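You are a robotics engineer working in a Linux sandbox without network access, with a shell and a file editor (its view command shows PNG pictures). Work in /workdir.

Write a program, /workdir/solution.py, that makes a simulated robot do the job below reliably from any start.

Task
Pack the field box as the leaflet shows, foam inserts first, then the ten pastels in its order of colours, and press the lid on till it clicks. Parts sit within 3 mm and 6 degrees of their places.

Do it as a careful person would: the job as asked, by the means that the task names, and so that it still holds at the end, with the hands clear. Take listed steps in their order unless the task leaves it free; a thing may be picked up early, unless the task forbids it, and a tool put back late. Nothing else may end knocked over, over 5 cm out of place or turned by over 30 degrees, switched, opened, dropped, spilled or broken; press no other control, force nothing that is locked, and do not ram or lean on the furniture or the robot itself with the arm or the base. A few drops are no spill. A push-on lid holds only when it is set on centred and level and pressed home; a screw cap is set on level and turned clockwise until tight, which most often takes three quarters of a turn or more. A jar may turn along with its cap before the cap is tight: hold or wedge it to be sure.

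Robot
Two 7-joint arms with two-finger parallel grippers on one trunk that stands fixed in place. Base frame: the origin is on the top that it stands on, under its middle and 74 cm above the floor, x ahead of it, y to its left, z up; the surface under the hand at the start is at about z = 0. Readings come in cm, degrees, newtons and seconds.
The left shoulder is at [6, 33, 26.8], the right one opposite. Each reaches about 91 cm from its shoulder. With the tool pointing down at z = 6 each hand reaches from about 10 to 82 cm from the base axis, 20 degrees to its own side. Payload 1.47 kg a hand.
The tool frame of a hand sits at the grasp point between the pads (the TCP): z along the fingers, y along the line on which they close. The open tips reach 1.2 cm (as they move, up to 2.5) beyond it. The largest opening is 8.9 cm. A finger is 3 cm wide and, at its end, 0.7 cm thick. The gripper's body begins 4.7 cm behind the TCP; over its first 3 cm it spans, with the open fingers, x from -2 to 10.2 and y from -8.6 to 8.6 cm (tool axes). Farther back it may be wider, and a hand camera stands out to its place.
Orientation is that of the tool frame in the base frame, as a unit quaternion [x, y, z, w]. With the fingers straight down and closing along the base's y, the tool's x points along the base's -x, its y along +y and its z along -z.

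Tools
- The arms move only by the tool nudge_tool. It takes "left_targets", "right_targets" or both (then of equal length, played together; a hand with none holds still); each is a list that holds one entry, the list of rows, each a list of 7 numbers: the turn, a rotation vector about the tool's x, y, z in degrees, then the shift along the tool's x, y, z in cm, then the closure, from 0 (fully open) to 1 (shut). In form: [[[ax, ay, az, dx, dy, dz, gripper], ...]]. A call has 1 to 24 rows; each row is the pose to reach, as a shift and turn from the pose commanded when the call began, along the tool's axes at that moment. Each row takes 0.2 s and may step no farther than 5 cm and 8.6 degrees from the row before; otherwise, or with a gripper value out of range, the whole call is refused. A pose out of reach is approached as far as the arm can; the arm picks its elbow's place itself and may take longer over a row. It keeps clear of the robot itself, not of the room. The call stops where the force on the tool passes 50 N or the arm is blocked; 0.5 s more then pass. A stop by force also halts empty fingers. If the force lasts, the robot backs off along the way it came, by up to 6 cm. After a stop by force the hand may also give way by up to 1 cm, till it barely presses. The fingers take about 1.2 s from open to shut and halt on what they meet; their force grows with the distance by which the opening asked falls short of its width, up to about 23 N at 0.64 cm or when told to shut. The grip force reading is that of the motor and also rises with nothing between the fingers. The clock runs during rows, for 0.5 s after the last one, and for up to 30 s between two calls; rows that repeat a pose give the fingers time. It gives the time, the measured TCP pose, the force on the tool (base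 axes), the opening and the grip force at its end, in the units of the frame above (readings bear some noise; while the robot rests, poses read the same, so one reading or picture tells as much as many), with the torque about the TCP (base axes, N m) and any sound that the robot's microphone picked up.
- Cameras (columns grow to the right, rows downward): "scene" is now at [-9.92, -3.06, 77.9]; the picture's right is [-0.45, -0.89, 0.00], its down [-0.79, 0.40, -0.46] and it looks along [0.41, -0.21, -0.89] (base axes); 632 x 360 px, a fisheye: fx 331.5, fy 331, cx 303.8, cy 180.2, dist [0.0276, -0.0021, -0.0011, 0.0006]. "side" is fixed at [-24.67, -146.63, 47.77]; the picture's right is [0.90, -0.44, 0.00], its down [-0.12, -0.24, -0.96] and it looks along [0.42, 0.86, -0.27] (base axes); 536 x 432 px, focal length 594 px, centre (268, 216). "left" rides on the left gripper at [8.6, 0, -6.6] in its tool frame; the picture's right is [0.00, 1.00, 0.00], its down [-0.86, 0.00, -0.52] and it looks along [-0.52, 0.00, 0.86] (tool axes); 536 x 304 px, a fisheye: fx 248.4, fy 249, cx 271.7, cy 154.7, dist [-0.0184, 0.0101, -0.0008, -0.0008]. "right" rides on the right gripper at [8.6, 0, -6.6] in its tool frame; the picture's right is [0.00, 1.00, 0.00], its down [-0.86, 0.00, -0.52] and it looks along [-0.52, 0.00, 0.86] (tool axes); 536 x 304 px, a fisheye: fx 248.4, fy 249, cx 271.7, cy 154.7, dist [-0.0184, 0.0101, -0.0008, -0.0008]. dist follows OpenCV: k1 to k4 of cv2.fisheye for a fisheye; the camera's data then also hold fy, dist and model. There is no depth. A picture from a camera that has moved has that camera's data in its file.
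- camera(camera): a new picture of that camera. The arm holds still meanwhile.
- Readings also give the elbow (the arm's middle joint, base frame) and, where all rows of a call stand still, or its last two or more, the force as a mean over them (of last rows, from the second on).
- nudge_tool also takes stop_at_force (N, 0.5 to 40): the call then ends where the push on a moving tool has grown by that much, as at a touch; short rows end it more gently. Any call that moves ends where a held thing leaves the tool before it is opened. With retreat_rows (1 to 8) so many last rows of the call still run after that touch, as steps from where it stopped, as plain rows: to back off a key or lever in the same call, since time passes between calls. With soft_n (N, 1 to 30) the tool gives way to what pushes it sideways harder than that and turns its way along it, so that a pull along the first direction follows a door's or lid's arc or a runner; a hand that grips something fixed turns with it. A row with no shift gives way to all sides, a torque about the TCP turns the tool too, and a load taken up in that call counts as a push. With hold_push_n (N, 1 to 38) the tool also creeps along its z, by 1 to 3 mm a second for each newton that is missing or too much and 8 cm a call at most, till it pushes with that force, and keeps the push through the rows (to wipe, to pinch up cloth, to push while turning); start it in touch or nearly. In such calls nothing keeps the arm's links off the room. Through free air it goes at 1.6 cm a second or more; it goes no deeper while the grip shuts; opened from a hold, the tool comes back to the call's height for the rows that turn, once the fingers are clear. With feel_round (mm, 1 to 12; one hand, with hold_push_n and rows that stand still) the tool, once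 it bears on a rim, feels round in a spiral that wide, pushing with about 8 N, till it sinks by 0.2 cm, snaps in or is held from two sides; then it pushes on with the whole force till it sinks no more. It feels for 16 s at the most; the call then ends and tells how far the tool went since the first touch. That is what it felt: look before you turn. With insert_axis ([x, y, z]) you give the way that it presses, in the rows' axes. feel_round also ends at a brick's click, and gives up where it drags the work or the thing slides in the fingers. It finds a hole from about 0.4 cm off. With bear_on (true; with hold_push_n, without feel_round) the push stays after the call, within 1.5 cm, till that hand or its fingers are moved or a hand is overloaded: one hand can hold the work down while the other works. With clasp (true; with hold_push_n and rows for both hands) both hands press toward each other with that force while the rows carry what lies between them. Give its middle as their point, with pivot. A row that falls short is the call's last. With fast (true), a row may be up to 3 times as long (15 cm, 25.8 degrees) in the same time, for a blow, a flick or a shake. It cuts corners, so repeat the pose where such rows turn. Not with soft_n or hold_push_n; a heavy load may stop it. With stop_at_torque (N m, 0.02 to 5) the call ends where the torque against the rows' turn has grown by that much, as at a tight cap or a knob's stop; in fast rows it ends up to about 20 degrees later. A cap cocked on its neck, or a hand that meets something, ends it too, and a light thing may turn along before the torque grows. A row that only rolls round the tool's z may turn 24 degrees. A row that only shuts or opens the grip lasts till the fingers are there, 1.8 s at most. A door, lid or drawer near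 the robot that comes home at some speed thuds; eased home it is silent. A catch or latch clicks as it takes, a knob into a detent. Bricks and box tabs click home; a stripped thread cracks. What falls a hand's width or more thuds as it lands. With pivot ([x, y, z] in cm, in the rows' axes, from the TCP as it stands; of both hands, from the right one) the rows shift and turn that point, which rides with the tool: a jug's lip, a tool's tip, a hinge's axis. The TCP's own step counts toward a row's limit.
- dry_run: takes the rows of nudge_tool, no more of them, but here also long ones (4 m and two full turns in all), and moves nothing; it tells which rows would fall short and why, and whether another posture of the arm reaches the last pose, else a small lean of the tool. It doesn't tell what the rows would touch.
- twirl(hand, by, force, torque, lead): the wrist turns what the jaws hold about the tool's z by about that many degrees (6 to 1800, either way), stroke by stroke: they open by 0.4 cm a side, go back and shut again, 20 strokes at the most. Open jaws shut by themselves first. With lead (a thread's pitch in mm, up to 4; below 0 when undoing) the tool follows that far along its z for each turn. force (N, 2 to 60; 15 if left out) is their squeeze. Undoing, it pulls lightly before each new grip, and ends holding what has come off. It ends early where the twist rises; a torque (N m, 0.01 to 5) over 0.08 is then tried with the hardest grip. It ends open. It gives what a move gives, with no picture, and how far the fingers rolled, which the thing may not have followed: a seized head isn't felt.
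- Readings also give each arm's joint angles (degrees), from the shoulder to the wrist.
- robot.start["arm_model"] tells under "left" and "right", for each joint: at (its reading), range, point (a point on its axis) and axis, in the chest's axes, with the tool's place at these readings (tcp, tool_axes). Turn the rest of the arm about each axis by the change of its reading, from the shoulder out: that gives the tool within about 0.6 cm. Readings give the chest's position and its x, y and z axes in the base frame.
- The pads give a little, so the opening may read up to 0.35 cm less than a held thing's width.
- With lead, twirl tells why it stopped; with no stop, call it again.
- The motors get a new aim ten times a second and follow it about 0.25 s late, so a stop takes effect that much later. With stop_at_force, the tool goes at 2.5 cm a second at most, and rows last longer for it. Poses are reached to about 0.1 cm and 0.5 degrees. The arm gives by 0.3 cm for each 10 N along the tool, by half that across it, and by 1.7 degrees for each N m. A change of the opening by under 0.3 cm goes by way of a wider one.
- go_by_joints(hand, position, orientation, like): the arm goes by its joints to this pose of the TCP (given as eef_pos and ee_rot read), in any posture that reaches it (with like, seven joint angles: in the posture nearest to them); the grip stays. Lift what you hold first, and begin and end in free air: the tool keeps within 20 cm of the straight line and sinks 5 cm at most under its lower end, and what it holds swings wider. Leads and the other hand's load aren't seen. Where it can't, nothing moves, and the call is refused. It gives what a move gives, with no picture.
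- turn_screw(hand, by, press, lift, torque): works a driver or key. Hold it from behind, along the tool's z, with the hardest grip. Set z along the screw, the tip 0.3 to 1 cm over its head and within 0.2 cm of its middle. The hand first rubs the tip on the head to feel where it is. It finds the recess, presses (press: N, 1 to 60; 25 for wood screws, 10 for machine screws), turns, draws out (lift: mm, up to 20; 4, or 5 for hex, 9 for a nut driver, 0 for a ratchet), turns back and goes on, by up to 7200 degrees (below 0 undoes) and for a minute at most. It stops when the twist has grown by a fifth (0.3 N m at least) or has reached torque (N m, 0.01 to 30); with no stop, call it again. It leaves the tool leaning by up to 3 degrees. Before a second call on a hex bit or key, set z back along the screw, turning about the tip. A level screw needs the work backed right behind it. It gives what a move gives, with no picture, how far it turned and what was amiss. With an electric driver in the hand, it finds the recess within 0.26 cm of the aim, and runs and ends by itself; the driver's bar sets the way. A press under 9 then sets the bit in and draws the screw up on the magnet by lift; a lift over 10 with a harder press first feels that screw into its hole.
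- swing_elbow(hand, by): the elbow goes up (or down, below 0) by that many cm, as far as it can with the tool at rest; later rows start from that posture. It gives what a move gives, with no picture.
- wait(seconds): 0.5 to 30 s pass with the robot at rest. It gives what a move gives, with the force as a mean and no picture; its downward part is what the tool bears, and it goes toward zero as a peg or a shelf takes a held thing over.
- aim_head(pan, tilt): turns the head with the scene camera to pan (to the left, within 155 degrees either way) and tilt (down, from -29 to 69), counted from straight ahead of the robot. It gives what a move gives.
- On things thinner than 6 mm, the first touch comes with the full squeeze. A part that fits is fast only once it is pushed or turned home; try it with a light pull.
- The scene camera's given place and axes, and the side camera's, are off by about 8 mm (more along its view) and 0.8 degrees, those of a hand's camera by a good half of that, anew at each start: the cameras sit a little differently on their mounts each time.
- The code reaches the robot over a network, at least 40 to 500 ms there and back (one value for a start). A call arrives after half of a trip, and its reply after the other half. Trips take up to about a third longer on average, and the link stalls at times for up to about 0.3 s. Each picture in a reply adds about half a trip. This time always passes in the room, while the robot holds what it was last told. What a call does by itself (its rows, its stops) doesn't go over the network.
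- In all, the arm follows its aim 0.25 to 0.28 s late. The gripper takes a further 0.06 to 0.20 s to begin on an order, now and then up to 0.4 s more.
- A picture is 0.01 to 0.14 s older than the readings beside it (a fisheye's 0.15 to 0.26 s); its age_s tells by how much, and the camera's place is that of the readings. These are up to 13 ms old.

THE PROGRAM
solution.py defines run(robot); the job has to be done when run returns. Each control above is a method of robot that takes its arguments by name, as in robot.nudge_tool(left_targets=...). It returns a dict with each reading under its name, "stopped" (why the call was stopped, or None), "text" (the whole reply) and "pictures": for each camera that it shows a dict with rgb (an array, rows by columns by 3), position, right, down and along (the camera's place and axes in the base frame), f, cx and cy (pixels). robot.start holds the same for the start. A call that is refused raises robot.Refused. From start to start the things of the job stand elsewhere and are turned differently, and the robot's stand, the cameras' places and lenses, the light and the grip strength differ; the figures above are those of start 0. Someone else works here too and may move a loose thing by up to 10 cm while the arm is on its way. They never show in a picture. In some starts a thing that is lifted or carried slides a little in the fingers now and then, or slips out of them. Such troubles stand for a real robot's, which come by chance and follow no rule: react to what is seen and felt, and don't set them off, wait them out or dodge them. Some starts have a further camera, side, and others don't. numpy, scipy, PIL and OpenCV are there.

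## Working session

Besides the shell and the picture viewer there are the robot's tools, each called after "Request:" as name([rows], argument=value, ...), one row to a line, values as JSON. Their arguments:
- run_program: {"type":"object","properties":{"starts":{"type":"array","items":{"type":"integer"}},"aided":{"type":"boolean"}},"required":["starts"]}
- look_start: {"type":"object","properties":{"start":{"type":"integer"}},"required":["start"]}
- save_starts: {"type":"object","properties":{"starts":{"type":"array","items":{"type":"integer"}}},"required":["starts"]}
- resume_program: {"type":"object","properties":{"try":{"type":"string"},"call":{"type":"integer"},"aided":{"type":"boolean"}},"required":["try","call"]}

Start 0 reads:
time_s: 0.0
left_eef_pos: [46.14, -3.55, 24.83]
left_ee_rot: [0.0, 1.0, 0.0, 0.0]
left_force: [-0.5, -0.2, -0.6]
left_moment: [0.02, 0.02, 0.03]
left_grip_width: 8.87
left_grip_force: 0.1
left_joint angles: [38.8, 13.4, 4.0, 96.9, -1.0, 69.7, -137.0]
left_elbow: [14.99, 25.35, 54.27]
right_eef_pos: [6.83, -73.02, 31.03]
right_ee_rot: [0.0, 1.0, 0.0, 0.0]
right_force: [0.2, 0.2, 0.3]
right_moment: [-0.02, 0.0, 0.0]
right_grip_width: 8.88
right_grip_force: 0.1
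right_joint angles: [-87.3, -15.3, -1.3, 119.3, -0.4, 76.0, 91.5]
right_elbow: [5.79, -30.41, 56.55]
chest position: [0.0, 0.0, 26.78]
chest axes: [[1.0, 0.0, 0.0], [0.0, 1.0, 0.0], [0.0, 0.0, 1.0]]
head pan, tilt: [-26.7, 62.8]
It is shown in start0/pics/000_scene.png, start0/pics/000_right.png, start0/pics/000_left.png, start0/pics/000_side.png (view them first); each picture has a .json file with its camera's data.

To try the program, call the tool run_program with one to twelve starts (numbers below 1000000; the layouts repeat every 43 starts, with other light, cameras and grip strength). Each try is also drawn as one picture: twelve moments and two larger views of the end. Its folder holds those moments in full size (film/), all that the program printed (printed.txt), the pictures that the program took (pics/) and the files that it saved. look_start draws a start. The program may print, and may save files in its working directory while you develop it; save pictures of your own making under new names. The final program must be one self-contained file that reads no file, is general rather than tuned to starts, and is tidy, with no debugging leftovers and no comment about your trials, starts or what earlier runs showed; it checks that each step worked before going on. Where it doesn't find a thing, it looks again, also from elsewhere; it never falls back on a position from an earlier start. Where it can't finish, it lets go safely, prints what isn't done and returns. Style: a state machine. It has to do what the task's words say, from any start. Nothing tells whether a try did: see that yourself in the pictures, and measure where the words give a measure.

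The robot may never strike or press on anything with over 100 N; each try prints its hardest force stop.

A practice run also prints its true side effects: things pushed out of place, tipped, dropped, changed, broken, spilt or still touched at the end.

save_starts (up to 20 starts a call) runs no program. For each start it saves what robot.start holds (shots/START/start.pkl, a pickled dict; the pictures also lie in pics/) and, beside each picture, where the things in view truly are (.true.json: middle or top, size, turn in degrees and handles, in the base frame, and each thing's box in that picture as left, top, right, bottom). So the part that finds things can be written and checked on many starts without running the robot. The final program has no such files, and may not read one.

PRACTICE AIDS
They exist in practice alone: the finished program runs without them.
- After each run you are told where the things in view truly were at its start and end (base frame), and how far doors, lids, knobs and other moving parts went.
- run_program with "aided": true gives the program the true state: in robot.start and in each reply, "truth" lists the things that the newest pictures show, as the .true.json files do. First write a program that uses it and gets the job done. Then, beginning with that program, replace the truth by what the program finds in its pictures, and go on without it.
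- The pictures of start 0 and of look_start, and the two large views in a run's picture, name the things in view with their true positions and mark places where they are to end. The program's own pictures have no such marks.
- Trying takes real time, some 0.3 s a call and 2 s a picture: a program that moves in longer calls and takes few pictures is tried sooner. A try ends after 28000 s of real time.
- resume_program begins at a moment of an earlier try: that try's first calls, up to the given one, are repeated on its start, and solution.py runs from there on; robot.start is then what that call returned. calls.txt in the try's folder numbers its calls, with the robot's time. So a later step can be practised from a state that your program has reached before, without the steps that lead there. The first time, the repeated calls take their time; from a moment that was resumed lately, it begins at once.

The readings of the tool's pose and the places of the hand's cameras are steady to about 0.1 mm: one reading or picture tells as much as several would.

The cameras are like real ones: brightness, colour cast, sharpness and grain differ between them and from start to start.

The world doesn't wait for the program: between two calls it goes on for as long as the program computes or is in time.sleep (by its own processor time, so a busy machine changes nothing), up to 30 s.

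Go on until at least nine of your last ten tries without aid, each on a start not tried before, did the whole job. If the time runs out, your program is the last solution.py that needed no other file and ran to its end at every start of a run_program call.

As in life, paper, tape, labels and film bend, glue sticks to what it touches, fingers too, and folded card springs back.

```bash
cd /workdir; ls -laR . | head -50; for f in start0/pics/*.json; do echo $f; cat $f; echo; done; nproc; free -g; python3 -c "import cv2, numpy, scipy; print(cv2.__version__, numpy.__version__, scipy.__version__)"
```

```text
.:
total 16
drwxr-xr-x  4 agent agent 4096 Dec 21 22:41 .
drwxr-xr-x 22 root  root  4096 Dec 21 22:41 ..
drwxr-xr-x  2 agent agent 4096 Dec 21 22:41 pics
drwxr-xr-x  3 agent agent 4096 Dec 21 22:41 start0

./pics:
total 8
drwxr-xr-x 2 agent agent 4096 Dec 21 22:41 .
drwxr-xr-x 4 agent agent 4096 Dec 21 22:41 ..

./start0:
total 12
drwxr-xr-x 3 agent agent 4096 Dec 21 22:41 .
drwxr-xr-x 4 agent agent 4096 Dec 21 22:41 ..
drwxr-xr-x 2 agent agent 4096 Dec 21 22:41 pics

./start0/pics:
total 1132
drwxr-xr-x 2 agent agent   4096 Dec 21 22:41 .
drwxr-xr-x 3 agent agent   4096 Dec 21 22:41 ..
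-rw-r--r-- 1 agent agent    270 Jan  1  1970 000_left.json
-rw-r--r-- 1 agent agent 227080 Jan  1  1970 000_left.png
-rw-r--r-- 1 agent agent    272 Jan  1  1970 000_right.json
-rw-r--r-- 1 agent agent 227489 Jan  1  1970 000_right.png
-rw-r--r-- 1 agent agent    269 Jan  1  1970 000_scene.json
-rw-r--r-- 1 agent agent 317870 Jan  1  1970 000_scene.png
-rw-r--r-- 1 agent agent    198 Jan  1  1970 000_side.json
-rw-r--r-- 1 agent agent 352464 Jan  1  1970 000_side.png
start0/pics/000_left.json
{"position": [37.46, -3.42, 31.37], "right": [0.0002, 1.0, 0.0006], "down": [0.8553, -0.0005, 0.5181], "along": [0.5181, 0.0004, -0.8553], "f": 248.4, "cx": 271.7, "cy": 154.7, "fy": 249.0, "dist": [-0.0184, 0.0101, -0.0008, -0.0008], "model": "fisheye", "age_s": 0.192}
start0/pics/000_right.json
{"position": [-1.93, -72.94, 37.68], "right": [-0.0001, 1.0, 0.0004], "down": [0.8553, -0.0001, 0.5182], "along": [0.5182, 0.0003, -0.8553], "f": 248.4, "cx": 271.7, "cy": 154.7, "fy": 249.0, "dist": [-0.0184, 0.0101, -0.0008, -0.0008], "model": "fisheye", "age_s": 0.232}
start0/pics/000_scene.json
{"position": [-9.92, -3.06, 77.9], "right": [-0.4495, -0.8933, 0.0], "down": [-0.7948, 0.4, -0.4564], "along": [0.4077, -0.2052, -0.8898], "f": 331.5, "cx": 303.8, "cy": 180.2, "fy": 331.0, "dist": [0.0276, -0.0021, -0.0011, 0.0006], "model": "fisheye", "age_s": 0.169}
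start0/pics/000_side.json
{"position": [-24.67, -146.63, 47.77], "right": [0.8972, -0.4416, 0.0], "down": [-0.1202, -0.2443, -0.9622], "along": [0.4249, 0.8633, -0.2723], "f": 593.5, "cx": 268.0, "cy": 216.0, "age_s": 0.031}
2
               total        used        free      shared  buff/cache   available
Mem:               3           0           3           0           0           3
Swap:              0           0           0
4.12.0 2.3.5 1.16.1
```

View /workdir/start0/pics/000_scene.png

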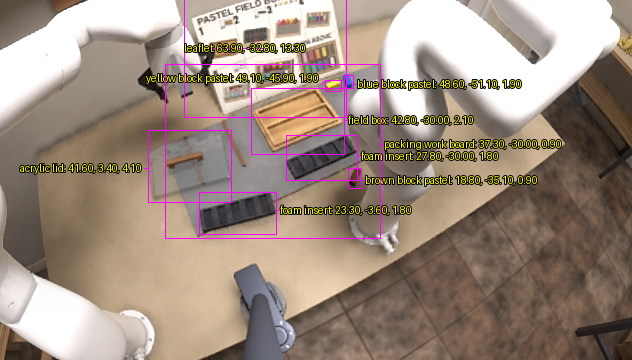

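View /workdir/start0/pics/000_right.png

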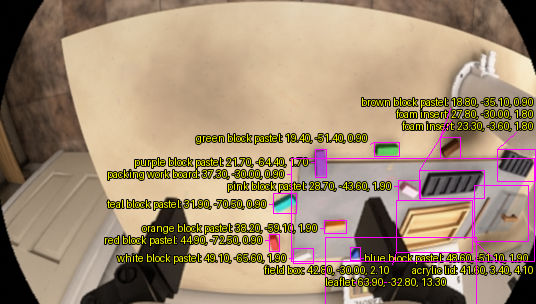

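View /workdir/start0/pics/000_left.png

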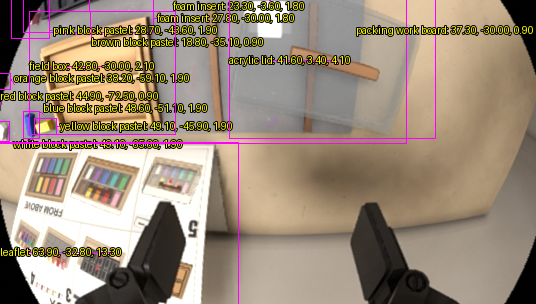

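View /workdir/start0/pics/000_side.png

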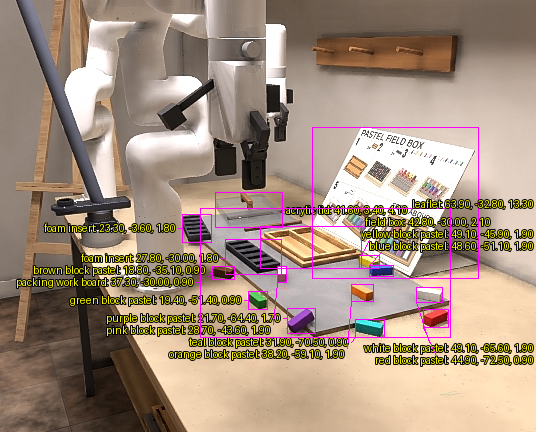

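Request:
save_starts(starts=[0,1,2,3,4,5,6,7,8,9,10,11,12,13,14,15,16,17,18,19])

```text
shots/0: start.pkl, pics/000_scene.true.json, pics/000_right.true.json, pics/000_left.true.json, pics/000_side.true.json
shots/1: start.pkl, pics/000_scene.true.json, pics/000_right.true.json, pics/000_left.true.json, pics/000_side.true.json
shots/2: start.pkl, pics/000_scene.true.json, pics/000_right.true.json, pics/000_left.true.json, pics/000_side.true.json
shots/3: start.pkl, pics/000_scene.true.json, pics/000_right.true.json, pics/000_left.true.json, pics/000_side.true.json
shots/4: start.pkl, pics/000_scene.true.json, pics/000_right.true.json, pics/000_left.true.json, pics/000_side.true.json
shots/5: start.pkl, pics/000_scene.true.json, pics/000_right.true.json, pics/000_left.true.json, pics/000_side.true.json
shots/6: start.pkl, pics/000_scene.true.json, pics/000_right.true.json, pics/000_left.true.json, pics/000_side.true.json
shots/7: start.pkl, pics/000_scene.true.json, pics/000_right.true.json, pics/000_left.true.json, pics/000_side.true.json
shots/8: start.pkl, pics/000_scene.true.json, pics/000_right.true.json, pics/000_left.true.json, pics/000_side.true.json
shots/9: start.pkl, pics/000_scene.true.json, pics/000_right.true.json, pics/000_left.true.json, pics/000_side.true.json
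shots/10: start.pkl, pics/000_scene.true.json, pics/000_right.true.json, pics/000_left.true.json, pics/000_side.true.json
shots/11: start.pkl, pics/000_scene.true.json, pics/000_right.true.json, pics/000_left.true.json, pics/000_side.true.json
shots/12: start.pkl, pics/000_scene.true.json, pics/000_right.true.json, pics/000_left.true.json, pics/000_side.true.json
shots/13: start.pkl, pics/000_scene.true.json, pics/000_right.true.json, pics/000_left.true.json, pics/000_side.true.json
shots/14: start.pkl, pics/000_scene.true.json, pics/000_right.true.json, pics/000_left.true.json, pics/000_side.true.json
shots/15: start.pkl, pics/000_scene.true.json, pics/000_right.true.json, pics/000_left.true.json, pics/000_side.true.json
shots/16: start.pkl, pics/000_scene.true.json, pics/000_right.true.json, pics/000_left.true.json, pics/000_side.true.json
shots/17: start.pkl, pics/000_scene.true.json, pics/000_right.true.json, pics/000_left.true.json, pics/000_side.true.json
shots/18: start.pkl, pics/000_scene.true.json, pics/000_right.true.json, pics/000_left.true.json, pics/000_side.true.json
shots/19: start.pkl, pics/000_scene.true.json, pics/000_right.true.json, pics/000_left.true.json, pics/000_side.true.json
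```

Request:
look_start(start=1)

```text
time_s: 0.0
left_eef_pos: [46.29, -1.02, 29.4]
left_ee_rot: [0.0, 1.0, 0.0, 0.0]
left_force: [0.0, -0.9, -0.1]
left_moment: [-0.02, -0.03, -0.01]
left_grip_width: 8.89
left_grip_force: 0.1
left_joint angles: [30.4, 9.7, 10.8, 94.4, -1.9, 76.1, -138.4]
left_elbow: [13.97, 27.21, 54.68]
right_eef_pos: [9.01, -72.93, 32.48]
right_ee_rot: [0.0, 1.0, 0.0, 0.0]
right_force: [-0.2, 0.7, 0.0]
right_moment: [0.02, 0.03, -0.02]
right_grip_width: 8.89
right_grip_force: 0.1
right_joint angles: [-83.1, -15.3, -2.2, 116.9, -0.6, 78.4, 94.8]
right_elbow: [5.69, -30.38, 56.26]
chest position: [-0.02, -0.01, 26.81]
chest axes: [[1.0, 0.0004, 0.0], [-0.0004, 1.0, 0.0], [0.0, 0.0, 1.0]]
head pan, tilt: [-32.0, 59.6]
pictures: runs/002_start1/pics/000_scene.png, runs/002_start1/pics/000_right.png, runs/002_start1/pics/000_left.png, runs/002_start1/pics/000_side.png
```

```bash
cd /workdir; ls shots/0 shots/0/pics; cat shots/0/pics/000_side.true.json; echo; cat shots/0/pics/000_scene.true.json; python3 -c "
import pickle
d=pickle.load(open('shots/0/start.pkl','rb'))
for k,v in d.items():
    if k=='pictures':
        for c,p in v.items(): print(c,{a:(b if a!='rgb' else b.shape) for a,b in p.items()})
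    else: print(k,v)
"
```

```text
shots/0:
pics
start.pkl

shots/0/pics:
000_left.json
000_left.png
000_left.true.json
000_right.json
000_right.png
000_right.true.json
000_scene.json
000_scene.png
000_scene.true.json
000_side.json
000_side.png
000_side.true.json
{"time_s": 0.0, "things": [{"name": "foam insert", "centre": [23.3, -3.6, 1.8], "size": [18.6, 5.6, 1.6], "yaw": -101.0, "tilt": 0, "foot_top_z": [1.0, 2.6], "box": [182, 214, 211, 242]}, {"name": "foam insert", "centre": [27.8, -30.0, 1.8], "size": [18.6, 5.6, 1.6], "yaw": -90.0, "tilt": 0, "foot_top_z": [1.0, 2.6], "box": [225, 239, 281, 274]}, {"name": "green block pastel", "centre": [19.4, -51.4, 0.9], "size": [1.8, 4.6, 1.8], "yaw": -177.0, "tilt": 0, "foot_top_z": [0.0, 1.8], "box": [248, 291, 267, 309]}, {"name": "teal block pastel", "centre": [31.9, -70.5, 0.9], "size": [1.8, 4.6, 1.8], "yaw": -144.0, "tilt": 0, "foot_top_z": [0.0, 1.8], "box": [355, 319, 384, 337]}, {"name": "blue block pastel", "centre": [48.6, -51.1, 1.9], "size": [1.8, 4.6, 1.8], "yaw": -108.0, "tilt": 0, "foot_top_z": [1.0, 2.8], "box": [369, 265, 393, 276]}, {"name": "purple block pastel", "centre": [21.7, -64.4, 1.7], "size": [1.8, 4.6, 1.8], "yaw": -86.0, "tilt": 23, "foot_top_z": [0.0, 3.5], "box": [287, 308, 315, 333]}, {"name": "white block pastel", "centre": [49.1, -65.6, 1.9], "size": [1.8, 4.6, 1.8], "yaw": 37.0, "tilt": 0, "foot_top_z": [1.0, 2.8], "box": [416, 287, 442, 302]}, {"name": "pink block pastel", "centre": [28.7, -43.6, 1.9], "size": [1.8, 4.6, 1.8], "yaw": 152.0, "tilt": 0, "foot_top_z": [1.0, 2.8], "box": [277, 266, 286, 282]}, {"name": "red block pastel", "centre": [44.9, -72.5, 0.9], "size": [1.8, 4.6, 1.8], "yaw": 100.0, "tilt": 0, "foot_top_z": [0.0, 1.8], "box": [423, 309, 448, 327]}, {"name": "orange block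 pastel", "centre": [38.2, -59.1, 1.9], "size": [1.8, 4.6, 1.8], "yaw": 5.0, "tilt": 0, "foot_top_z": [1.0, 2.8], "box": [351, 284, 373, 301]}, {"name": "yellow block pastel", "centre": [49.1, -45.9, 1.9], "size": [1.8, 4.6, 1.8], "yaw": -175.0, "tilt": 0, "foot_top_z": [1.0, 2.8], "box": [359, 255, 379, 268]}, {"name": "brown block pastel", "centre": [18.8, -35.1, 0.9], "size": [1.8, 4.6, 1.8], "yaw": -143.0, "tilt": 0, "foot_top_z": [0.0, 1.8], "box": [212, 266, 234, 279]}, {"name": "acrylic lid", "centre": [41.6, 3.4, 4.1], "size": [21.4, 14.8, 5.3], "yaw": -101.0, "tilt": 3, "foot_top_z": [1.0, 7.1], "box": [215, 192, 282, 227]}, {"name": "field box", "centre": [42.8, -30.0, 2.1], "size": [21.9, 15.3, 2.2], "yaw": -90.0, "tilt": 0, "foot_top_z": [1.0, 3.2], "box": [260, 226, 361, 268]}, {"name": "packing work board", "centre": [37.3, -30.0, 0.9], "size": [76.0, 30.0, 1.8], "yaw": -90.0, "tilt": 0, "foot_top_z": [0.0, 1.8], "box": [200, 208, 450, 337]}, {"name": "leaflet", "centre": [63.9, -32.8, 13.3], "size": [42.0, 19.3, 26.5], "yaw": -90.0, "tilt": 0, "foot_top_z": [0.0, 26.5], "box": [312, 127, 478, 278]}]}
{"time_s": 0.0, "things": [{"name": "foam insert", "centre": [23.3, -3.6, 1.8], "size": [18.6, 5.6, 1.6], "yaw": -101.0, "tilt": 0, "foot_top_z": [1.0, 2.6], "box": [199, 192, 276, 234]}, {"name": "foam insert", "centre": [27.8, -30.0, 1.8], "size": [18.6, 5.6, 1.6], "yaw": -90.0, "tilt": 0, "foot_top_z": [1.0, 2.6], "box": [286, 135, 357, 180]}, {"name": "green block pastel", "centre": [19.4, -51.4, 0.9], "size": [1.8, 4.6, 1.8], "yaw": -177.0, "tilt": 0, "foot_top_z": [0.0, 1.8]}, {"name": "teal block pastel", "centre": [31.9, -70.5, 0.9], "size": [1.8, 4.6, 1.8], "yaw": -144.0, "tilt": 0, "foot_top_z": [0.0, 1.8]}, {"name": "blue block pastel", "centre": [48.6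, -51.1, 1.9], "size": [1.8, 4.6, 1.8], "yaw": -108.0, "tilt": 0, "foot_top_z": [1.0, 2.8], "box": [344, 75, 353, 88]}, {"name": "purple block pastel", "centre": [21.7, -64.4, 1.7], "size": [1.8, 4.6, 1.8], "yaw": -86.0, "tilt": 23, "foot_top_z": [0.0, 3.5]}, {"name": "white block pastel", "centre": [49.1, -65.6, 1.9], "size": [1.8, 4.6, 1.8], "yaw": 37.0, "tilt": 0, "foot_top_z": [1.0, 2.8]}, {"name": "pink block pastel", "centre": [28.7, -43.6, 1.9], "size": [1.8, 4.6, 1.8], "yaw": 152.0, "tilt": 0, "foot_top_z": [1.0, 2.8]}, {"name": "red block pastel", "centre": [44.9, -72.5, 0.9], "size": [1.8, 4.6, 1.8], "yaw": 100.0, "tilt": 0, "foot_top_z": [0.0, 1.8]}, {"name": "orange block pastel", "centre": [38.2, -59.1, 1.9], "size": [1.8, 4.6, 1.8], "yaw": 5.0, "tilt": 0, "foot_top_z": [1.0, 2.8]}, {"name": "yellow block pastel", "centre": [49.1, -45.9, 1.9], "size": [1.8, 4.6, 1.8], "yaw": -175.0, "tilt": 0, "foot_top_z": [1.0, 2.8], "box": [325, 80, 341, 91]}, {"name": "brown block pastel", "centre": [18.8, -35.1, 0.9], "size": [1.8, 4.6, 1.8], "yaw": -143.0, "tilt": 0, "foot_top_z": [0.0, 1.8], "box": [348, 168, 361, 188]}, {"name": "acrylic lid", "centre": [41.6, 3.4, 4.1], "size": [21.4, 14.8, 5.3], "yaw": -101.0, "tilt": 3, "foot_top_z": [1.0, 7.1], "box": [148, 130, 231, 202]}, {"name": "field box", "centre": [42.8, -30.0, 2.1], "size": [21.9, 15.3, 2.2], "yaw": -90.0, "tilt": 0, "foot_top_z": [1.0, 3.2], "box": [251, 88, 344, 154]}, {"name": "packing work board", "centre": [37.3, -30.0, 0.9], "size": [76.0, 30.0, 1.8], "yaw": -90.0, "tilt": 0, "foot_top_z": [0.0, 1.8], "box": [165, 64, 380, 238]}, {"name": "leaflet", "centre": [63.9, -32.8, 13.3], "size": [42.0, 19.3, 26.5], "yaw": -90.0, "tilt": 0, "foot_top_z": [0.0, 26.5], "box": [184, -18, 346, 117]}]}stopped None
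text time_s: 0.0
left_eef_pos: [46.14, -3.55, 24.83]
left_ee_rot: [0.0, 1.0, 0.0, 0.0]
left_force: [-0.5, -0.2, -0.6]
left_moment: [0.02, 0.02, 0.03]
left_grip_width: 8.87
left_grip_force: 0.1
left_joint angles: [38.8, 13.4, 4.0, 96.9, -1.0, 69.7, -137.0]
left_elbow: [14.99, 25.35, 54.27]
right_eef_pos: [6.83, -73.02, 31.03]
right_ee_rot: [0.0, 1.0, 0.0, 0.0]
right_force: [0.2, 0.2, 0.3]
right_moment: [-0.02, 0.0, 0.0]
right_grip_width: 8.88
right_grip_force: 0.1
right_joint angles: [-87.3, -15.3, -1.3, 119.3, -0.4, 76.0, 91.5]
right_elbow: [5.79, -30.41, 56.55]
chest position: [0.0, 0.0, 26.78]
chest axes: [[1.0, 0.0, 0.0], [0.0, 1.0, 0.0], [0.0, 0.0, 1.0]]
head pan, tilt: [-26.7, 62.8]
time_s 0.0
left_eef_pos [46.14, -3.55, 24.83]
left_ee_rot [0.0, 1.0, 0.0, 0.0]
left_force [-0.5, -0.2, -0.6]
left_moment [0.02, 0.02, 0.03]
left_grip_width 8.87
left_grip_force 0.1
left_joint angles [38.8, 13.4, 4.0, 96.9, -1.0, 69.7, -137.0]
left_elbow [14.99, 25.35, 54.27]
right_eef_pos [6.83, -73.02, 31.03]
right_ee_rot [0.0, 1.0, 0.0, 0.0]
right_force [0.2, 0.2, 0.3]
right_moment [-0.02, 0.0, 0.0]
right_grip_width 8.88
right_grip_force 0.1
right_joint angles [-87.3, -15.3, -1.3, 119.3, -0.4, 76.0, 91.5]
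right_elbow [5.79, -30.41, 56.55]
chest position [0.0, 0.0, 26.78]
chest axes [[1.0, 0.0, 0.0], [0.0, 1.0, 0.0], [0.0, 0.0, 1.0]]
head pan, tilt [-26.7, 62.8]
scene {'position': array([-9.92, -3.06, 77.9 ]), 'right': array([-0.4495, -0.8933,  0.    ]), 'down': array([-0.7948,  0.4   , -0.4564]), 'along': array([ 0.4077, -0.2052, -0.8898]), 'f': 331.5, 'cx': 303.8, 'cy': 180.2, 'fy': 331.0, 'dist': array([ 0.0276, -0.0021, -0.0011,  0.0006]), 'model': 'fisheye', 'age_s': 0.169, 'rgb': (360, 632, 3)}
right {'position': array([ -1.93, -72.94,  37.68]), 'right': array([-1.e-04,  1.e+00,  4.e-04]), 'down': array([ 8.553e-01, -1.000e-04,  5.182e-01]), 'along': array([ 5.182e-01,  3.000e-04, -8.553e-01]), 'f': 248.4, 'cx': 271.7, 'cy': 154.7, 'fy': 249.0, 'dist': array([-0.0184,  0.0101, -0.0008, -0.0008]), 'model': 'fisheye', 'age_s': 0.232, 'rgb': (304, 536, 3)}
left {'position': array([37.46, -3.42, 31.37]), 'right': array([2.e-04, 1.e+00, 6.e-04]), 'down': array([ 8.553e-01, -5.000e-04,  5.181e-01]), 'along': array([ 5.181e-01,  4.000e-04, -8.553e-01]), 'f': 248.4, 'cx': 271.7, 'cy': 154.7, 'fy': 249.0, 'dist': array([-0.0184,  0.0101, -0.0008, -0.0008]), 'model': 'fisheye', 'age_s': 0.192, 'rgb': (304, 536, 3)}
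side {'position': array([ -24.67, -146.63,   47.77]), 'right': array([ 0.8972, -0.4416,  0.    ]), 'down': array([-0.1202, -0.2443, -0.9622]), 'along': array([ 0.4249,  0.8633, -0.2723]), 'f': 593.5, 'cx': 268.0, 'cy': 216.0, 'age_s': 0.031, 'rgb': (432, 536, 3)}
arm_model {'left': {'at': [38.78, 13.35, 3.98, 96.93, -0.99, 69.75, -137.01], 'range': [[-175.0, 175.0], [-116.0, 118.0], [-175.0, 175.0], [-3.0, 181.0], [-175.0, 175.0], [-95.0, 178.0], [-175.0, 175.0]], 'point': [[6.0, 33.0, 0.0], [6.0, 33.0, 0.0], [11.27, 28.76, 28.51], [15.02, 25.29, 27.3], [40.57, 1.64, 22.72], [40.57, 1.64, 22.72], [46.13, -3.54, 13.02]], 'axis': [[0.0, 0.0, -1.0], [0.6264, 0.7795, 0.0], [-0.18, 0.1446, -0.973], [0.6775, 0.7353, -0.016], [-0.6862, 0.6398, 0.3461], [0.682, 0.7313, 0.0002], [-0.0002, -0.0002, 1.0]], 'slides': [False, False, False, False, False, False, False], 'tcp': [46.13, -3.54, -1.96], 'tool_axes': [[-1.0, 0.0001, -0.0002], [0.0001, 1.0, 0.0002], [0.0002, 0.0002, -1.0]]}, 'right': {'at': [-87.3, -15.29, -1.32, 119.26, -0.36, 76.02, 91.51], 'range': [[-175.0, 175.0], [-116.0, 118.0], [-175.0, 175.0], [-3.0, 181.0], [-175.0, 175.0], [-95.0, 178.0], [-175.0, 175.0]], 'point': [[6.0, -33.0, 0.0], [6.0, -33.0, 0.0], [5.64, -25.28, 28.27], [5.75, -30.35, 29.65], [6.63, -65.44, 28.9], [6.63, -65.44, 28.9], [6.83, -73.04, 19.2]], 'axis': [[0.0, 0.0, 1.0], [0.9989, 0.047, 0.0], [-0.0124, 0.2634, 0.9646], [0.9997, 0.0248, 0.0061], [0.0255, -0.9701, -0.2415], [0.9997, 0.0263, 0.0], [0.0, 0.0, -1.0]], 'slides': [False, False, False, False, False, False, False], 'tcp': [6.83, -73.04, 4.22], 'tool_axes': [[-1.0, 0.0, 0.0], [0.0, 1.0, 0.0], [0.0, 0.0, -1.0]]}}
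```

```bash
cd /workdir; mkdir -p v; cat > up.py <<'E'
import sys,cv2
# up.py in out scale [x0 y0 x1 y1]
im=cv2.imread(sys.argv[1]); s=float(sys.argv[3])
if len(sys.argv)>4:
    x0,y0,x1,y1=map(int,sys.argv[4:8]); im=im[y0:y1,x0:x1]
cv2.imwrite(sys.argv[2],cv2.resize(im,None,fx=s,fy=s,interpolation=cv2.INTER_CUBIC))
E
python3 up.py shots/0/pics/000_side.png v/a.png 4 170 110 490 350; python3 up.py shots/0/pics/000_scene.png v/b.png 4 130 0 400 250;python3 up.py shots/0/pics/000_left.png v/c.png 2.5
```

```text
(no output)
```

View /workdir/v/a.png

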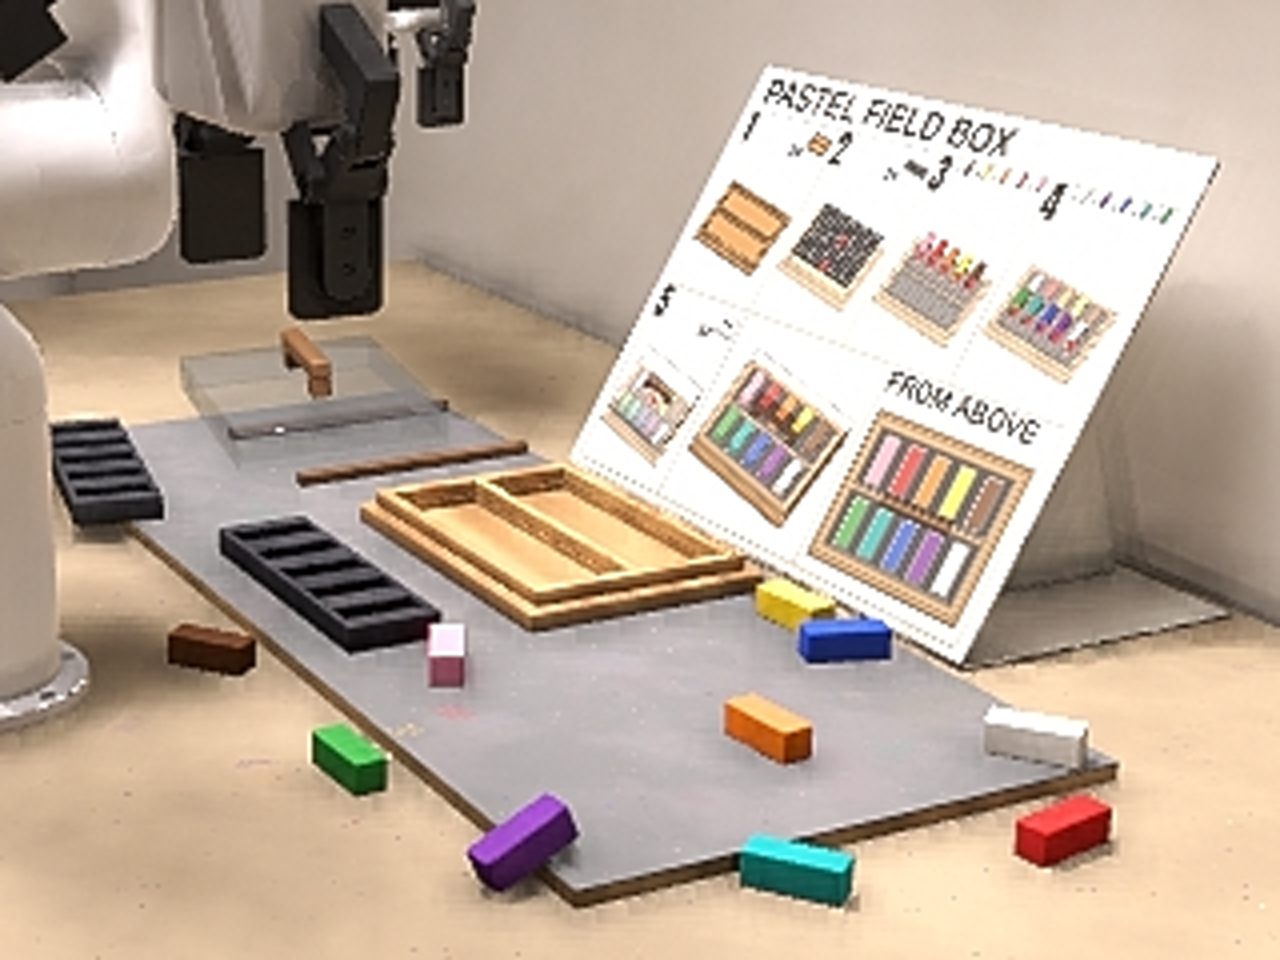

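View /workdir/v/b.png

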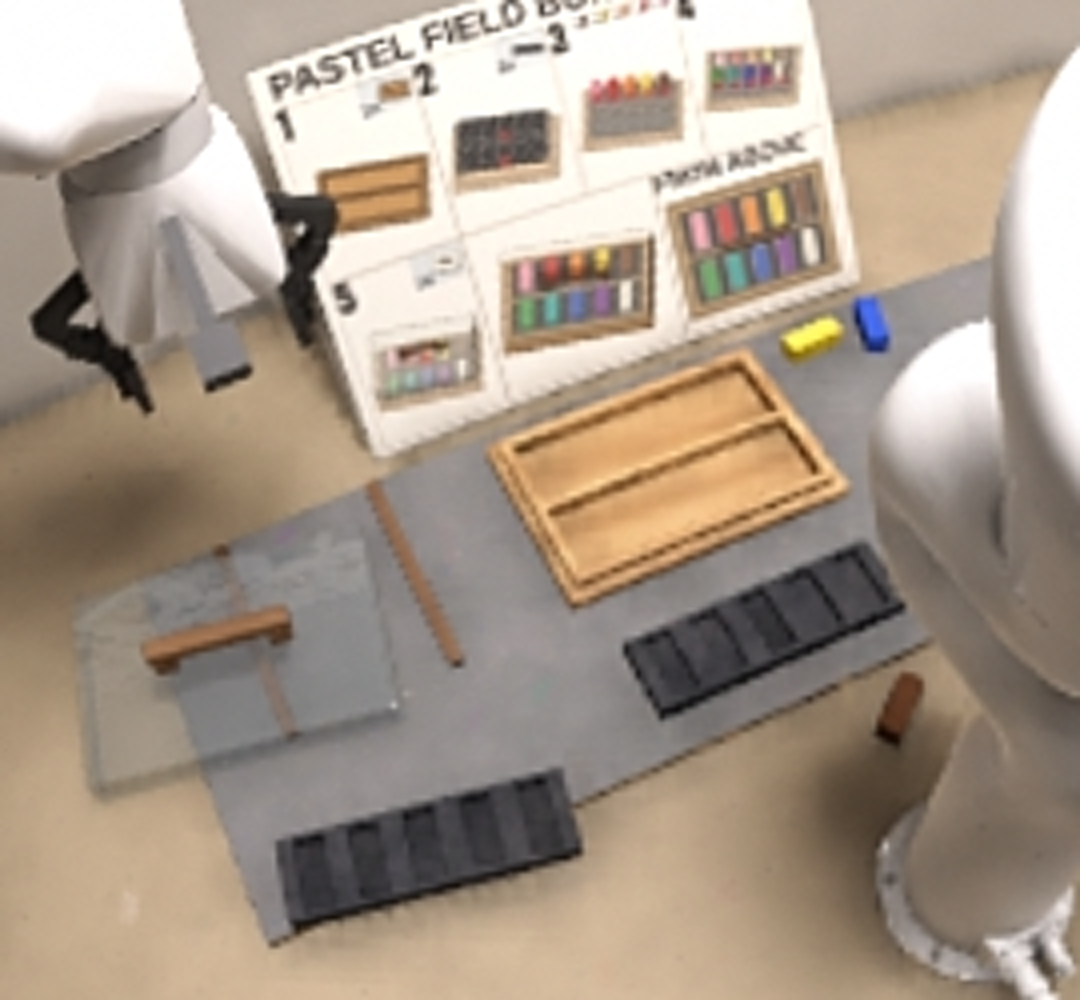

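View /workdir/v/c.png

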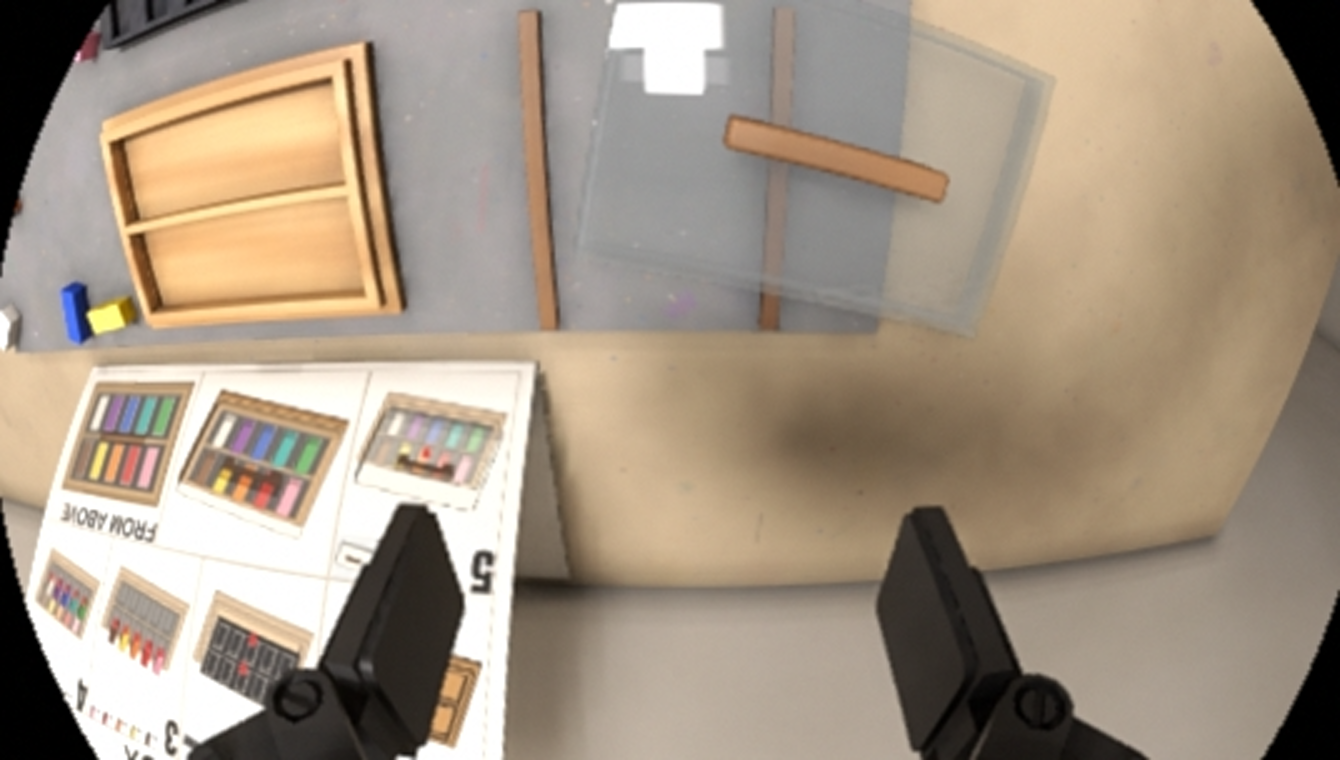

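Request:
save_starts(starts=[20,21,22,23,24,25,26,27,28,29,30,31,32,33,34,35,36,37,38,39])

```text
shots/20: start.pkl, pics/000_scene.true.json, pics/000_right.true.json, pics/000_left.true.json, pics/000_side.true.json
shots/21: start.pkl, pics/000_scene.true.json, pics/000_right.true.json, pics/000_left.true.json, pics/000_side.true.json
shots/22: start.pkl, pics/000_scene.true.json, pics/000_right.true.json, pics/000_left.true.json, pics/000_side.true.json
shots/23: start.pkl, pics/000_scene.true.json, pics/000_right.true.json, pics/000_left.true.json, pics/000_side.true.json
shots/24: start.pkl, pics/000_scene.true.json, pics/000_right.true.json, pics/000_left.true.json, pics/000_side.true.json
shots/25: start.pkl, pics/000_scene.true.json, pics/000_right.true.json, pics/000_left.true.json, pics/000_side.true.json
shots/26: start.pkl, pics/000_scene.true.json, pics/000_right.true.json, pics/000_left.true.json, pics/000_side.true.json
shots/27: start.pkl, pics/000_scene.true.json, pics/000_right.true.json, pics/000_left.true.json, pics/000_side.true.json
shots/28: start.pkl, pics/000_scene.true.json, pics/000_right.true.json, pics/000_left.true.json, pics/000_side.true.json
shots/29: start.pkl, pics/000_scene.true.json, pics/000_right.true.json, pics/000_left.true.json, pics/000_side.true.json
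shots/30: start.pkl, pics/000_scene.true.json, pics/000_right.true.json, pics/000_left.true.json, pics/000_side.true.json
shots/31: start.pkl, pics/000_scene.true.json, pics/000_right.true.json, pics/000_left.true.json, pics/000_side.true.json
shots/32: start.pkl, pics/000_scene.true.json, pics/000_right.true.json, pics/000_left.true.json, pics/000_side.true.json
shots/33: start.pkl, pics/000_scene.true.json, pics/000_right.true.json, pics/000_left.true.json, pics/000_side.true.json
shots/34: start.pkl, pics/000_scene.true.json, pics/000_right.true.json, pics/000_left.true.json, pics/000_side.true.json
shots/35: start.pkl, pics/000_scene.true.json, pics/000_right.true.json, pics/000_left.true.json, pics/000_side.true.json
shots/36: start.pkl, pics/000_scene.true.json, pics/000_right.true.json, pics/000_left.true.json, pics/000_side.true.json
shots/37: start.pkl, pics/000_scene.true.json, pics/000_right.true.json, pics/000_left.true.json, pics/000_side.true.json
shots/38: start.pkl, pics/000_scene.true.json, pics/000_right.true.json, pics/000_left.true.json, pics/000_side.true.json
shots/39: start.pkl, pics/000_scene.true.json, pics/000_right.true.json, pics/000_left.true.json, pics/000_side.true.json
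```

Request:
save_starts(starts=[40,41,42,43,44,45])

```text
shots/40: start.pkl, pics/000_scene.true.json, pics/000_right.true.json, pics/000_left.true.json, pics/000_side.true.json
shots/41: start.pkl, pics/000_scene.true.json, pics/000_right.true.json, pics/000_left.true.json, pics/000_side.true.json
shots/42: start.pkl, pics/000_scene.true.json, pics/000_right.true.json, pics/000_left.true.json, pics/000_side.true.json
shots/43: start.pkl, pics/000_scene.true.json, pics/000_right.true.json, pics/000_left.true.json, pics/000_side.true.json
shots/44: start.pkl, pics/000_scene.true.json, pics/000_right.true.json, pics/000_left.true.json, pics/000_side.true.json
shots/45: start.pkl, pics/000_scene.true.json, pics/000_right.true.json, pics/000_left.true.json, pics/000_side.true.json
```

```bash
cd /workdir; cat > ls_starts.py <<'E'
import json,glob,pickle,sys
for s in range(46):
    th={}
    d=pickle.load(open(f'shots/{s}/start.pkl','rb'))
    j=json.load(open(f'shots/{s}/pics/000_scene.true.json'))
    print('==',s,list(d['pictures']),d['left_eef_pos'],d['right_eef_pos'],d['head pan, tilt'])
    out=[]
    for t in j['things']:
        if 'pastel' in t['name']: continue
        out.append(f"{t['name'].split()[-1]} {t['centre']} {t['size']} y{t['yaw']:.0f} t{t['tilt']}")
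    print('   '+'\n   '.join(out))
E
python3 ls_starts.py | head -130
```

```text
== 0 ['scene', 'right', 'left', 'side'] [46.14, -3.55, 24.83] [6.83, -73.02, 31.03] [-26.7, 62.8]
   insert [23.3, -3.6, 1.8] [18.6, 5.6, 1.6] y-101 t0
   insert [27.8, -30.0, 1.8] [18.6, 5.6, 1.6] y-90 t0
   lid [41.6, 3.4, 4.1] [21.4, 14.8, 5.3] y-101 t3
   box [42.8, -30.0, 2.1] [21.9, 15.3, 2.2] y-90 t0
   board [37.3, -30.0, 0.9] [76.0, 30.0, 1.8] y-90 t0
   leaflet [63.9, -32.8, 13.3] [42.0, 19.3, 26.5] y-90 t0
== 1 ['scene', 'right', 'left', 'side'] [46.29, -1.02, 29.4] [9.01, -72.93, 32.48] [-32.0, 59.6]
   insert [21.4, 10.2, 1.7] [18.6, 5.6, 1.6] y-35 t6
   insert [19.9, -11.1, 1.4] [18.6, 5.6, 1.6] y-95 t10
   lid [43.3, 10.5, 4.5] [21.4, 14.8, 5.3] y-90 t0
   leaflet [64.1, -9.2, 13.3] [42.0, 19.3, 26.5] y-89 t0
   box [42.8, -15.0, 2.1] [21.9, 15.3, 2.2] y-90 t0
   board [37.3, -15.0, 0.9] [76.0, 30.0, 1.8] y-90 t0
== 2 ['scene', 'right', 'left', 'side'] [38.73, -5.72, 28.27] [7.19, -73.03, 35.77] [-22.9, 56.4]
   insert [25.5, 5.1, 1.8] [18.6, 5.6, 1.6] y90 t0
   insert [18.3, -27.2, 1.4] [18.6, 5.6, 1.6] y-105 t6
   lid [40.6, 19.8, 4.1] [21.4, 14.8, 5.3] y75 t3
   box [42.8, -15.0, 2.1] [21.9, 15.3, 2.2] y-90 t0
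   board [37.3, -15.0, 0.9] [76.0, 30.0, 1.8] y-90 t0
   leaflet [63.8, -15.0, 13.3] [42.0, 19.3, 26.5] y-90 t0
== 3 ['scene', 'right', 'left', 'side'] [38.7, -5.96, 33.66] [6.82, -73.04, 29.04] [-1.6, 50.5]
   insert [23.4, 6.8, 1.8] [18.6, 5.6, 1.6] y38 t0
   insert [21.7, -12.5, 1.7] [18.6, 5.6, 1.6] y-102 t11
   lid [43.3, 0.5, 4.5] [21.4, 14.8, 5.3] y-90 t0
   box [42.8, -25.0, 2.1] [21.9, 15.3, 2.2] y-90 t0
   board [37.3, -25.0, 0.9] [76.0, 30.0, 1.8] y-90 t0
   leaflet [64.6, -25.5, 13.3] [42.0, 19.3, 26.5] y-88 t0
== 4 ['scene', 'right', 'left', 'side'] [46.28, -0.75, 31.11] [6.85, -73.01, 24.87] [-37.6, 61.8]
   insert [23.4, 4.0, 1.8] [18.6, 5.6, 1.6] y47 t0
   insert [29.0, -26.7, 1.8] [18.6, 5.6, 1.6] y-84 t0
   lid [50.0, 2.2, 3.6] [21.4, 14.8, 5.3] y178 t5
   box [42.8, -30.0, 2.1] [21.9, 15.3, 2.2] y-90 t0
   leaflet [64.6, -31.8, 13.3] [42.0, 19.3, 26.5] y-92 t0
   board [37.3, -30.0, 0.9] [76.0, 30.0, 1.8] y-90 t0
== 5 ['scene', 'right', 'left', 'side'] [38.88, -4.67, 31.87] [6.83, -73.01, 28.72] [-0.2, 60.9]
   insert [22.1, 4.7, 1.8] [18.6, 5.6, 1.6] y159 t6
   insert [23.5, -20.4, 1.8] [18.6, 5.6, 1.6] y85 t0
   lid [43.3, 10.5, 4.5] [21.4, 14.8, 5.3] y-90 t0
   box [42.8, -15.0, 2.1] [21.9, 15.3, 2.2] y-90 t0
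   board [37.3, -15.0, 0.9] [76.0, 30.0, 1.8] y-90 t0
   leaflet [64.5, -13.6, 13.3] [42.0, 19.3, 26.5] y-92 t0
== 6 ['scene', 'right', 'left', 'side'] [38.97, -3.71, 31.91] [19.55, -70.69, 30.71] [-11.9, 51.9]
   insert [22.7, 11.3, 1.8] [18.6, 5.6, 1.6] y-172 t0
   insert [23.5, -5.5, 1.8] [18.6, 5.6, 1.6] y-161 t0
   lid [43.3, 10.5, 4.5] [21.4, 14.8, 5.3] y-90 t0
   box [42.8, -15.0, 2.1] [21.9, 15.3, 2.2] y-90 t0
   board [37.3, -15.0, 0.9] [76.0, 30.0, 1.8] y-90 t0
   leaflet [65.0, -11.4, 13.3] [42.0, 19.3, 26.5] y-90 t0
== 7 ['scene', 'right', 'left', 'side'] [38.79, -5.31, 33.91] [18.61, -71.0, 27.55] [-5.8, 68.8]
   insert [22.8, 3.7, 1.8] [18.6, 5.6, 1.6] y105 t0
   insert [27.8, -25.0, 1.8] [18.6, 5.6, 1.6] y-90 t0
   lid [43.3, 0.5, 4.5] [21.4, 14.8, 5.3] y-90 t0
   box [42.8, -25.0, 2.1] [21.9, 15.3, 2.2] y-90 t0
   board [37.3, -25.0, 0.9] [76.0, 30.0, 1.8] y-90 t0
   leaflet [64.3, -23.1, 13.3] [42.0, 19.3, 26.5] y-89 t0
== 8 ['scene', 'right', 'left', 'side'] [46.26, -0.7, 33.2] [6.87, -73.04, 26.8] [-45.8, 46.3]
   insert [26.5, 5.4, 1.8] [18.6, 5.6, 1.6] y97 t0
   insert [21.8, -16.3, 1.8] [18.6, 5.6, 1.6] y-159 t6
   lid [43.3, 0.5, 4.5] [21.4, 14.8, 5.3] y-90 t0
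   leaflet [63.8, -25.0, 13.3] [42.0, 19.3, 26.5] y-90 t0
   box [42.8, -25.0, 2.1] [21.9, 15.3, 2.2] y-90 t0
   board [37.3, -25.0, 0.9] [76.0, 30.0, 1.8] y-90 t0
== 9 ['scene', 'right', 'left', 'side'] [38.98, -3.82, 30.98] [6.86, -73.04, 32.63] [-25.3, 51.1]
   insert [23.0, -6.0, 1.8] [18.6, 5.6, 1.6] y16 t0
   insert [25.4, -26.2, 1.8] [18.6, 5.6, 1.6] y86 t0
   lid [43.3, -4.5, 4.5] [21.4, 14.8, 5.3] y-90 t0
   box [42.8, -30.0, 2.1] [21.9, 15.3, 2.2] y-90 t0
   board [37.3, -30.0, 0.9] [76.0, 30.0, 1.8] y-90 t0
   leaflet [64.0, -29.1, 13.3] [42.0, 19.3, 26.5] y-89 t0
== 10 ['scene', 'right', 'left', 'side'] [49.98, -2.7, 30.25] [6.87, -73.03, 25.77] [-38.3, 68.8]
   insert [15.8, -0.5, 1.6] [18.6, 5.6, 1.6] y-76 t9
   insert [24.0, -26.3, 1.8] [18.6, 5.6, 1.6] y96 t0
   lid [33.5, 6.3, 4.1] [21.4, 14.8, 5.3] y-178 t2
   leaflet [59.3, -23.5, 13.3] [42.0, 19.3, 26.5] y-88 t0
   box [37.8, -25.0, 2.1] [21.9, 15.3, 2.2] y-90 t0
   board [32.3, -25.0, 0.9] [76.0, 30.0, 1.8] y-90 t0
== 11 ['scene', 'right', 'left', 'side'] [38.75, -5.66, 28.23] [6.82, -73.04, 31.6] [-42.8, 52.4]
   insert [16.0, 8.6, 1.6] [18.6, 5.6, 1.6] y64 t7
   insert [16.1, -15.4, 1.5] [18.6, 5.6, 1.6] y-89 t14
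   lid [32.3, 8.0, 4.1] [21.4, 14.8, 5.3] y86 t3
   box [37.8, -20.0, 2.1] [21.9, 15.3, 2.2] y-90 t0
   leaflet [58.8, -20.0, 13.3] [42.0, 19.3, 26.5] y-90 t0
   board [32.3, -20.0, 0.9] [76.0, 30.0, 1.8] y-90 t0
== 12 ['scene', 'right', 'left', 'side'] [46.1, -3.97, 22.79] [39.48, -41.66, 28.32] [-7.5, 49.5]
   insert [28.5, 10.7, 1.8] [18.6, 5.6, 1.6] y-96 t0
   insert [25.2, -13.7, 1.8] [18.6, 5.6, 1.6] y91 t0
   lid [47.9, 11.4, 3.9] [21.4, 14.8, 5.3] y171 t3
   box [42.8, -20.0, 2.1] [21.9, 15.3, 2.2] y-90 t0
   leaflet [63.8, -20.0, 13.3] [42.0, 19.3, 26.5] y-90 t0
   board [37.3, -20.0, 0.9] [76.0, 30.0, 1.8] y-90 t0
== 13 ['scene', 'right', 'left', 'side'] [38.82, -5.22, 28.71] [6.86, -73.03, 35.23] [-32.2, 68.8]
   insert [14.0, -9.4, 0.8] [18.6, 5.6, 1.6] y92 t0
   insert [22.8, -25.0, 1.8] [18.6, 5.6, 1.6] y-90 t0
   lid [38.3, 0.5, 4.5] [21.4, 14.8, 5.3] y-90 t0
   box [37.8, -25.0, 2.1] [21.9, 15.3, 2.2] y-90 t0
   board [32.3, -25.0, 0.9] [76.0, 30.0, 1.8] y-90 t0
   leaflet [59.5, -34.8, 13.3] [42.0, 19.3, 26.5] y-89 t0
== 14 ['scene', 'right', 'left', 'side'] [38.85, -4.74, 31.02] [39.39, -50.54, 28.54] [-12.2, 37.5]
   insert [24.1, -15.1, 1.8] [18.6, 5.6, 1.6] y-39 t0
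   insert [37.9, -39.5, 1.5] [18.6, 5.6, 1.6] y54 t4
   lid [37.3, -4.4, 4.5] [21.4, 14.8, 5.3] y-45 t0
   box [55.0, -22.8, 2.1] [21.9, 15.3, 2.2] y-45 t0
   board [51.1, -26.7, 0.9] [76.0, 30.0, 1.8] y-45 t0
   leaflet [72.2, -9.2, 13.3] [42.0, 19.3, 26.5] y-45 t0
== 15 ['scene', 'right', 'left', 'side'] [52.37, -1.03, 27.47] [6.86, -73.03, 31.55] [-28.7, 39.9]
   insert [29.8, 2.7, 1.8] [18.6, 5.6, 1.6] y-99 t0
   insert [22.2, -48.6, 1.8] [18.6, 5.6, 1.6] y105 t11
   lid [44.8, 6.0, 4.4] [21.4, 14.8, 5.3] y-87 t4
   leaflet [64.7, -27.5, 13.3] [42.0, 19.3, 26.5] y-90 t0
   box [42.8, -25.0, 2.1] [21.9, 15.3, 2.2] y-90 t0
   board [37.3, -25.0, 0.9] [76.0, 30.0, 1.8] y-90 t0
== 16 ['scene', 'right', 'left', 'side'] [46.28, 0.22, 29.71] [39.43, -50.51, 33.47] [-36.5, 48.7]
   insert [17.9, 11.7, 1.8] [18.6, 5.6, 1.6] y15 t0
   insert [13.2, -15.4, 1.5] [18.6, 5.6, 1.6] y169 t4
   lid [38.3, 15.5, 4.5] [21.4, 14.8, 5.3] y-90 t0
   leaflet [59.5, -15.7, 13.3] [42.0, 19.3, 26.5] y-90 t0
   box [37.8, -10.0, 2.1] [21.9, 15.3, 2.2] y-90 t0
   board [32.3, -10.0, 0.9] [76.0, 30.0, 1.8] y-90 t0
== 17 ['scene', 'right', 'left', 'side'] [45.84, -6.51, 25.54] [6.87, -73.06, 25.5] [4.9, 68.8]
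   insert [19.0, 1.8, 1.3] [18.6, 5.6, 1.6] y-96 t8
   insert [23.5, -26.2, 1.8] [18.6, 5.6, 1.6] y-173 t0
   lid [39.2, 10.1, 4.2] [21.4, 14.8, 5.3] y123 t3
   box [42.8, -20.0, 2.1] [21.9, 15.3, 2.2] y-90 t0
   leaflet [63.8, -20.0, 13.3] [42.0, 19.3, 26.5] y-90 t0
   board [37.3, -20.0, 0.9] [76.0, 30.0, 1.8] y-90 t0
== 18 ['scene', 'right', 'left', 'side'] [52.76, -1.37, 25.33] [6.85, -73.02, 34.12] [-13.6, 68.8]
   insert [21.2, 8.7, 1.7] [18.6, 5.6, 1.6] y128 t6
   insert [19.9, -14.1, 1.6] [18.6, 5.6, 1.6] y-2 t5
   lid [43.3, 10.5, 4.5] [21.4, 14.8, 5.3] y-90 t0Traceback (most recent call last):
  File "/workdir/ls_starts.py", line 11, in <module>
    print('   '+'\n   '.join(out))
    ~~~~~^^^^^^^^^^^^^^^^^^^^^^^^^
BrokenPipeError: [Errno 32] Broken pipe
```

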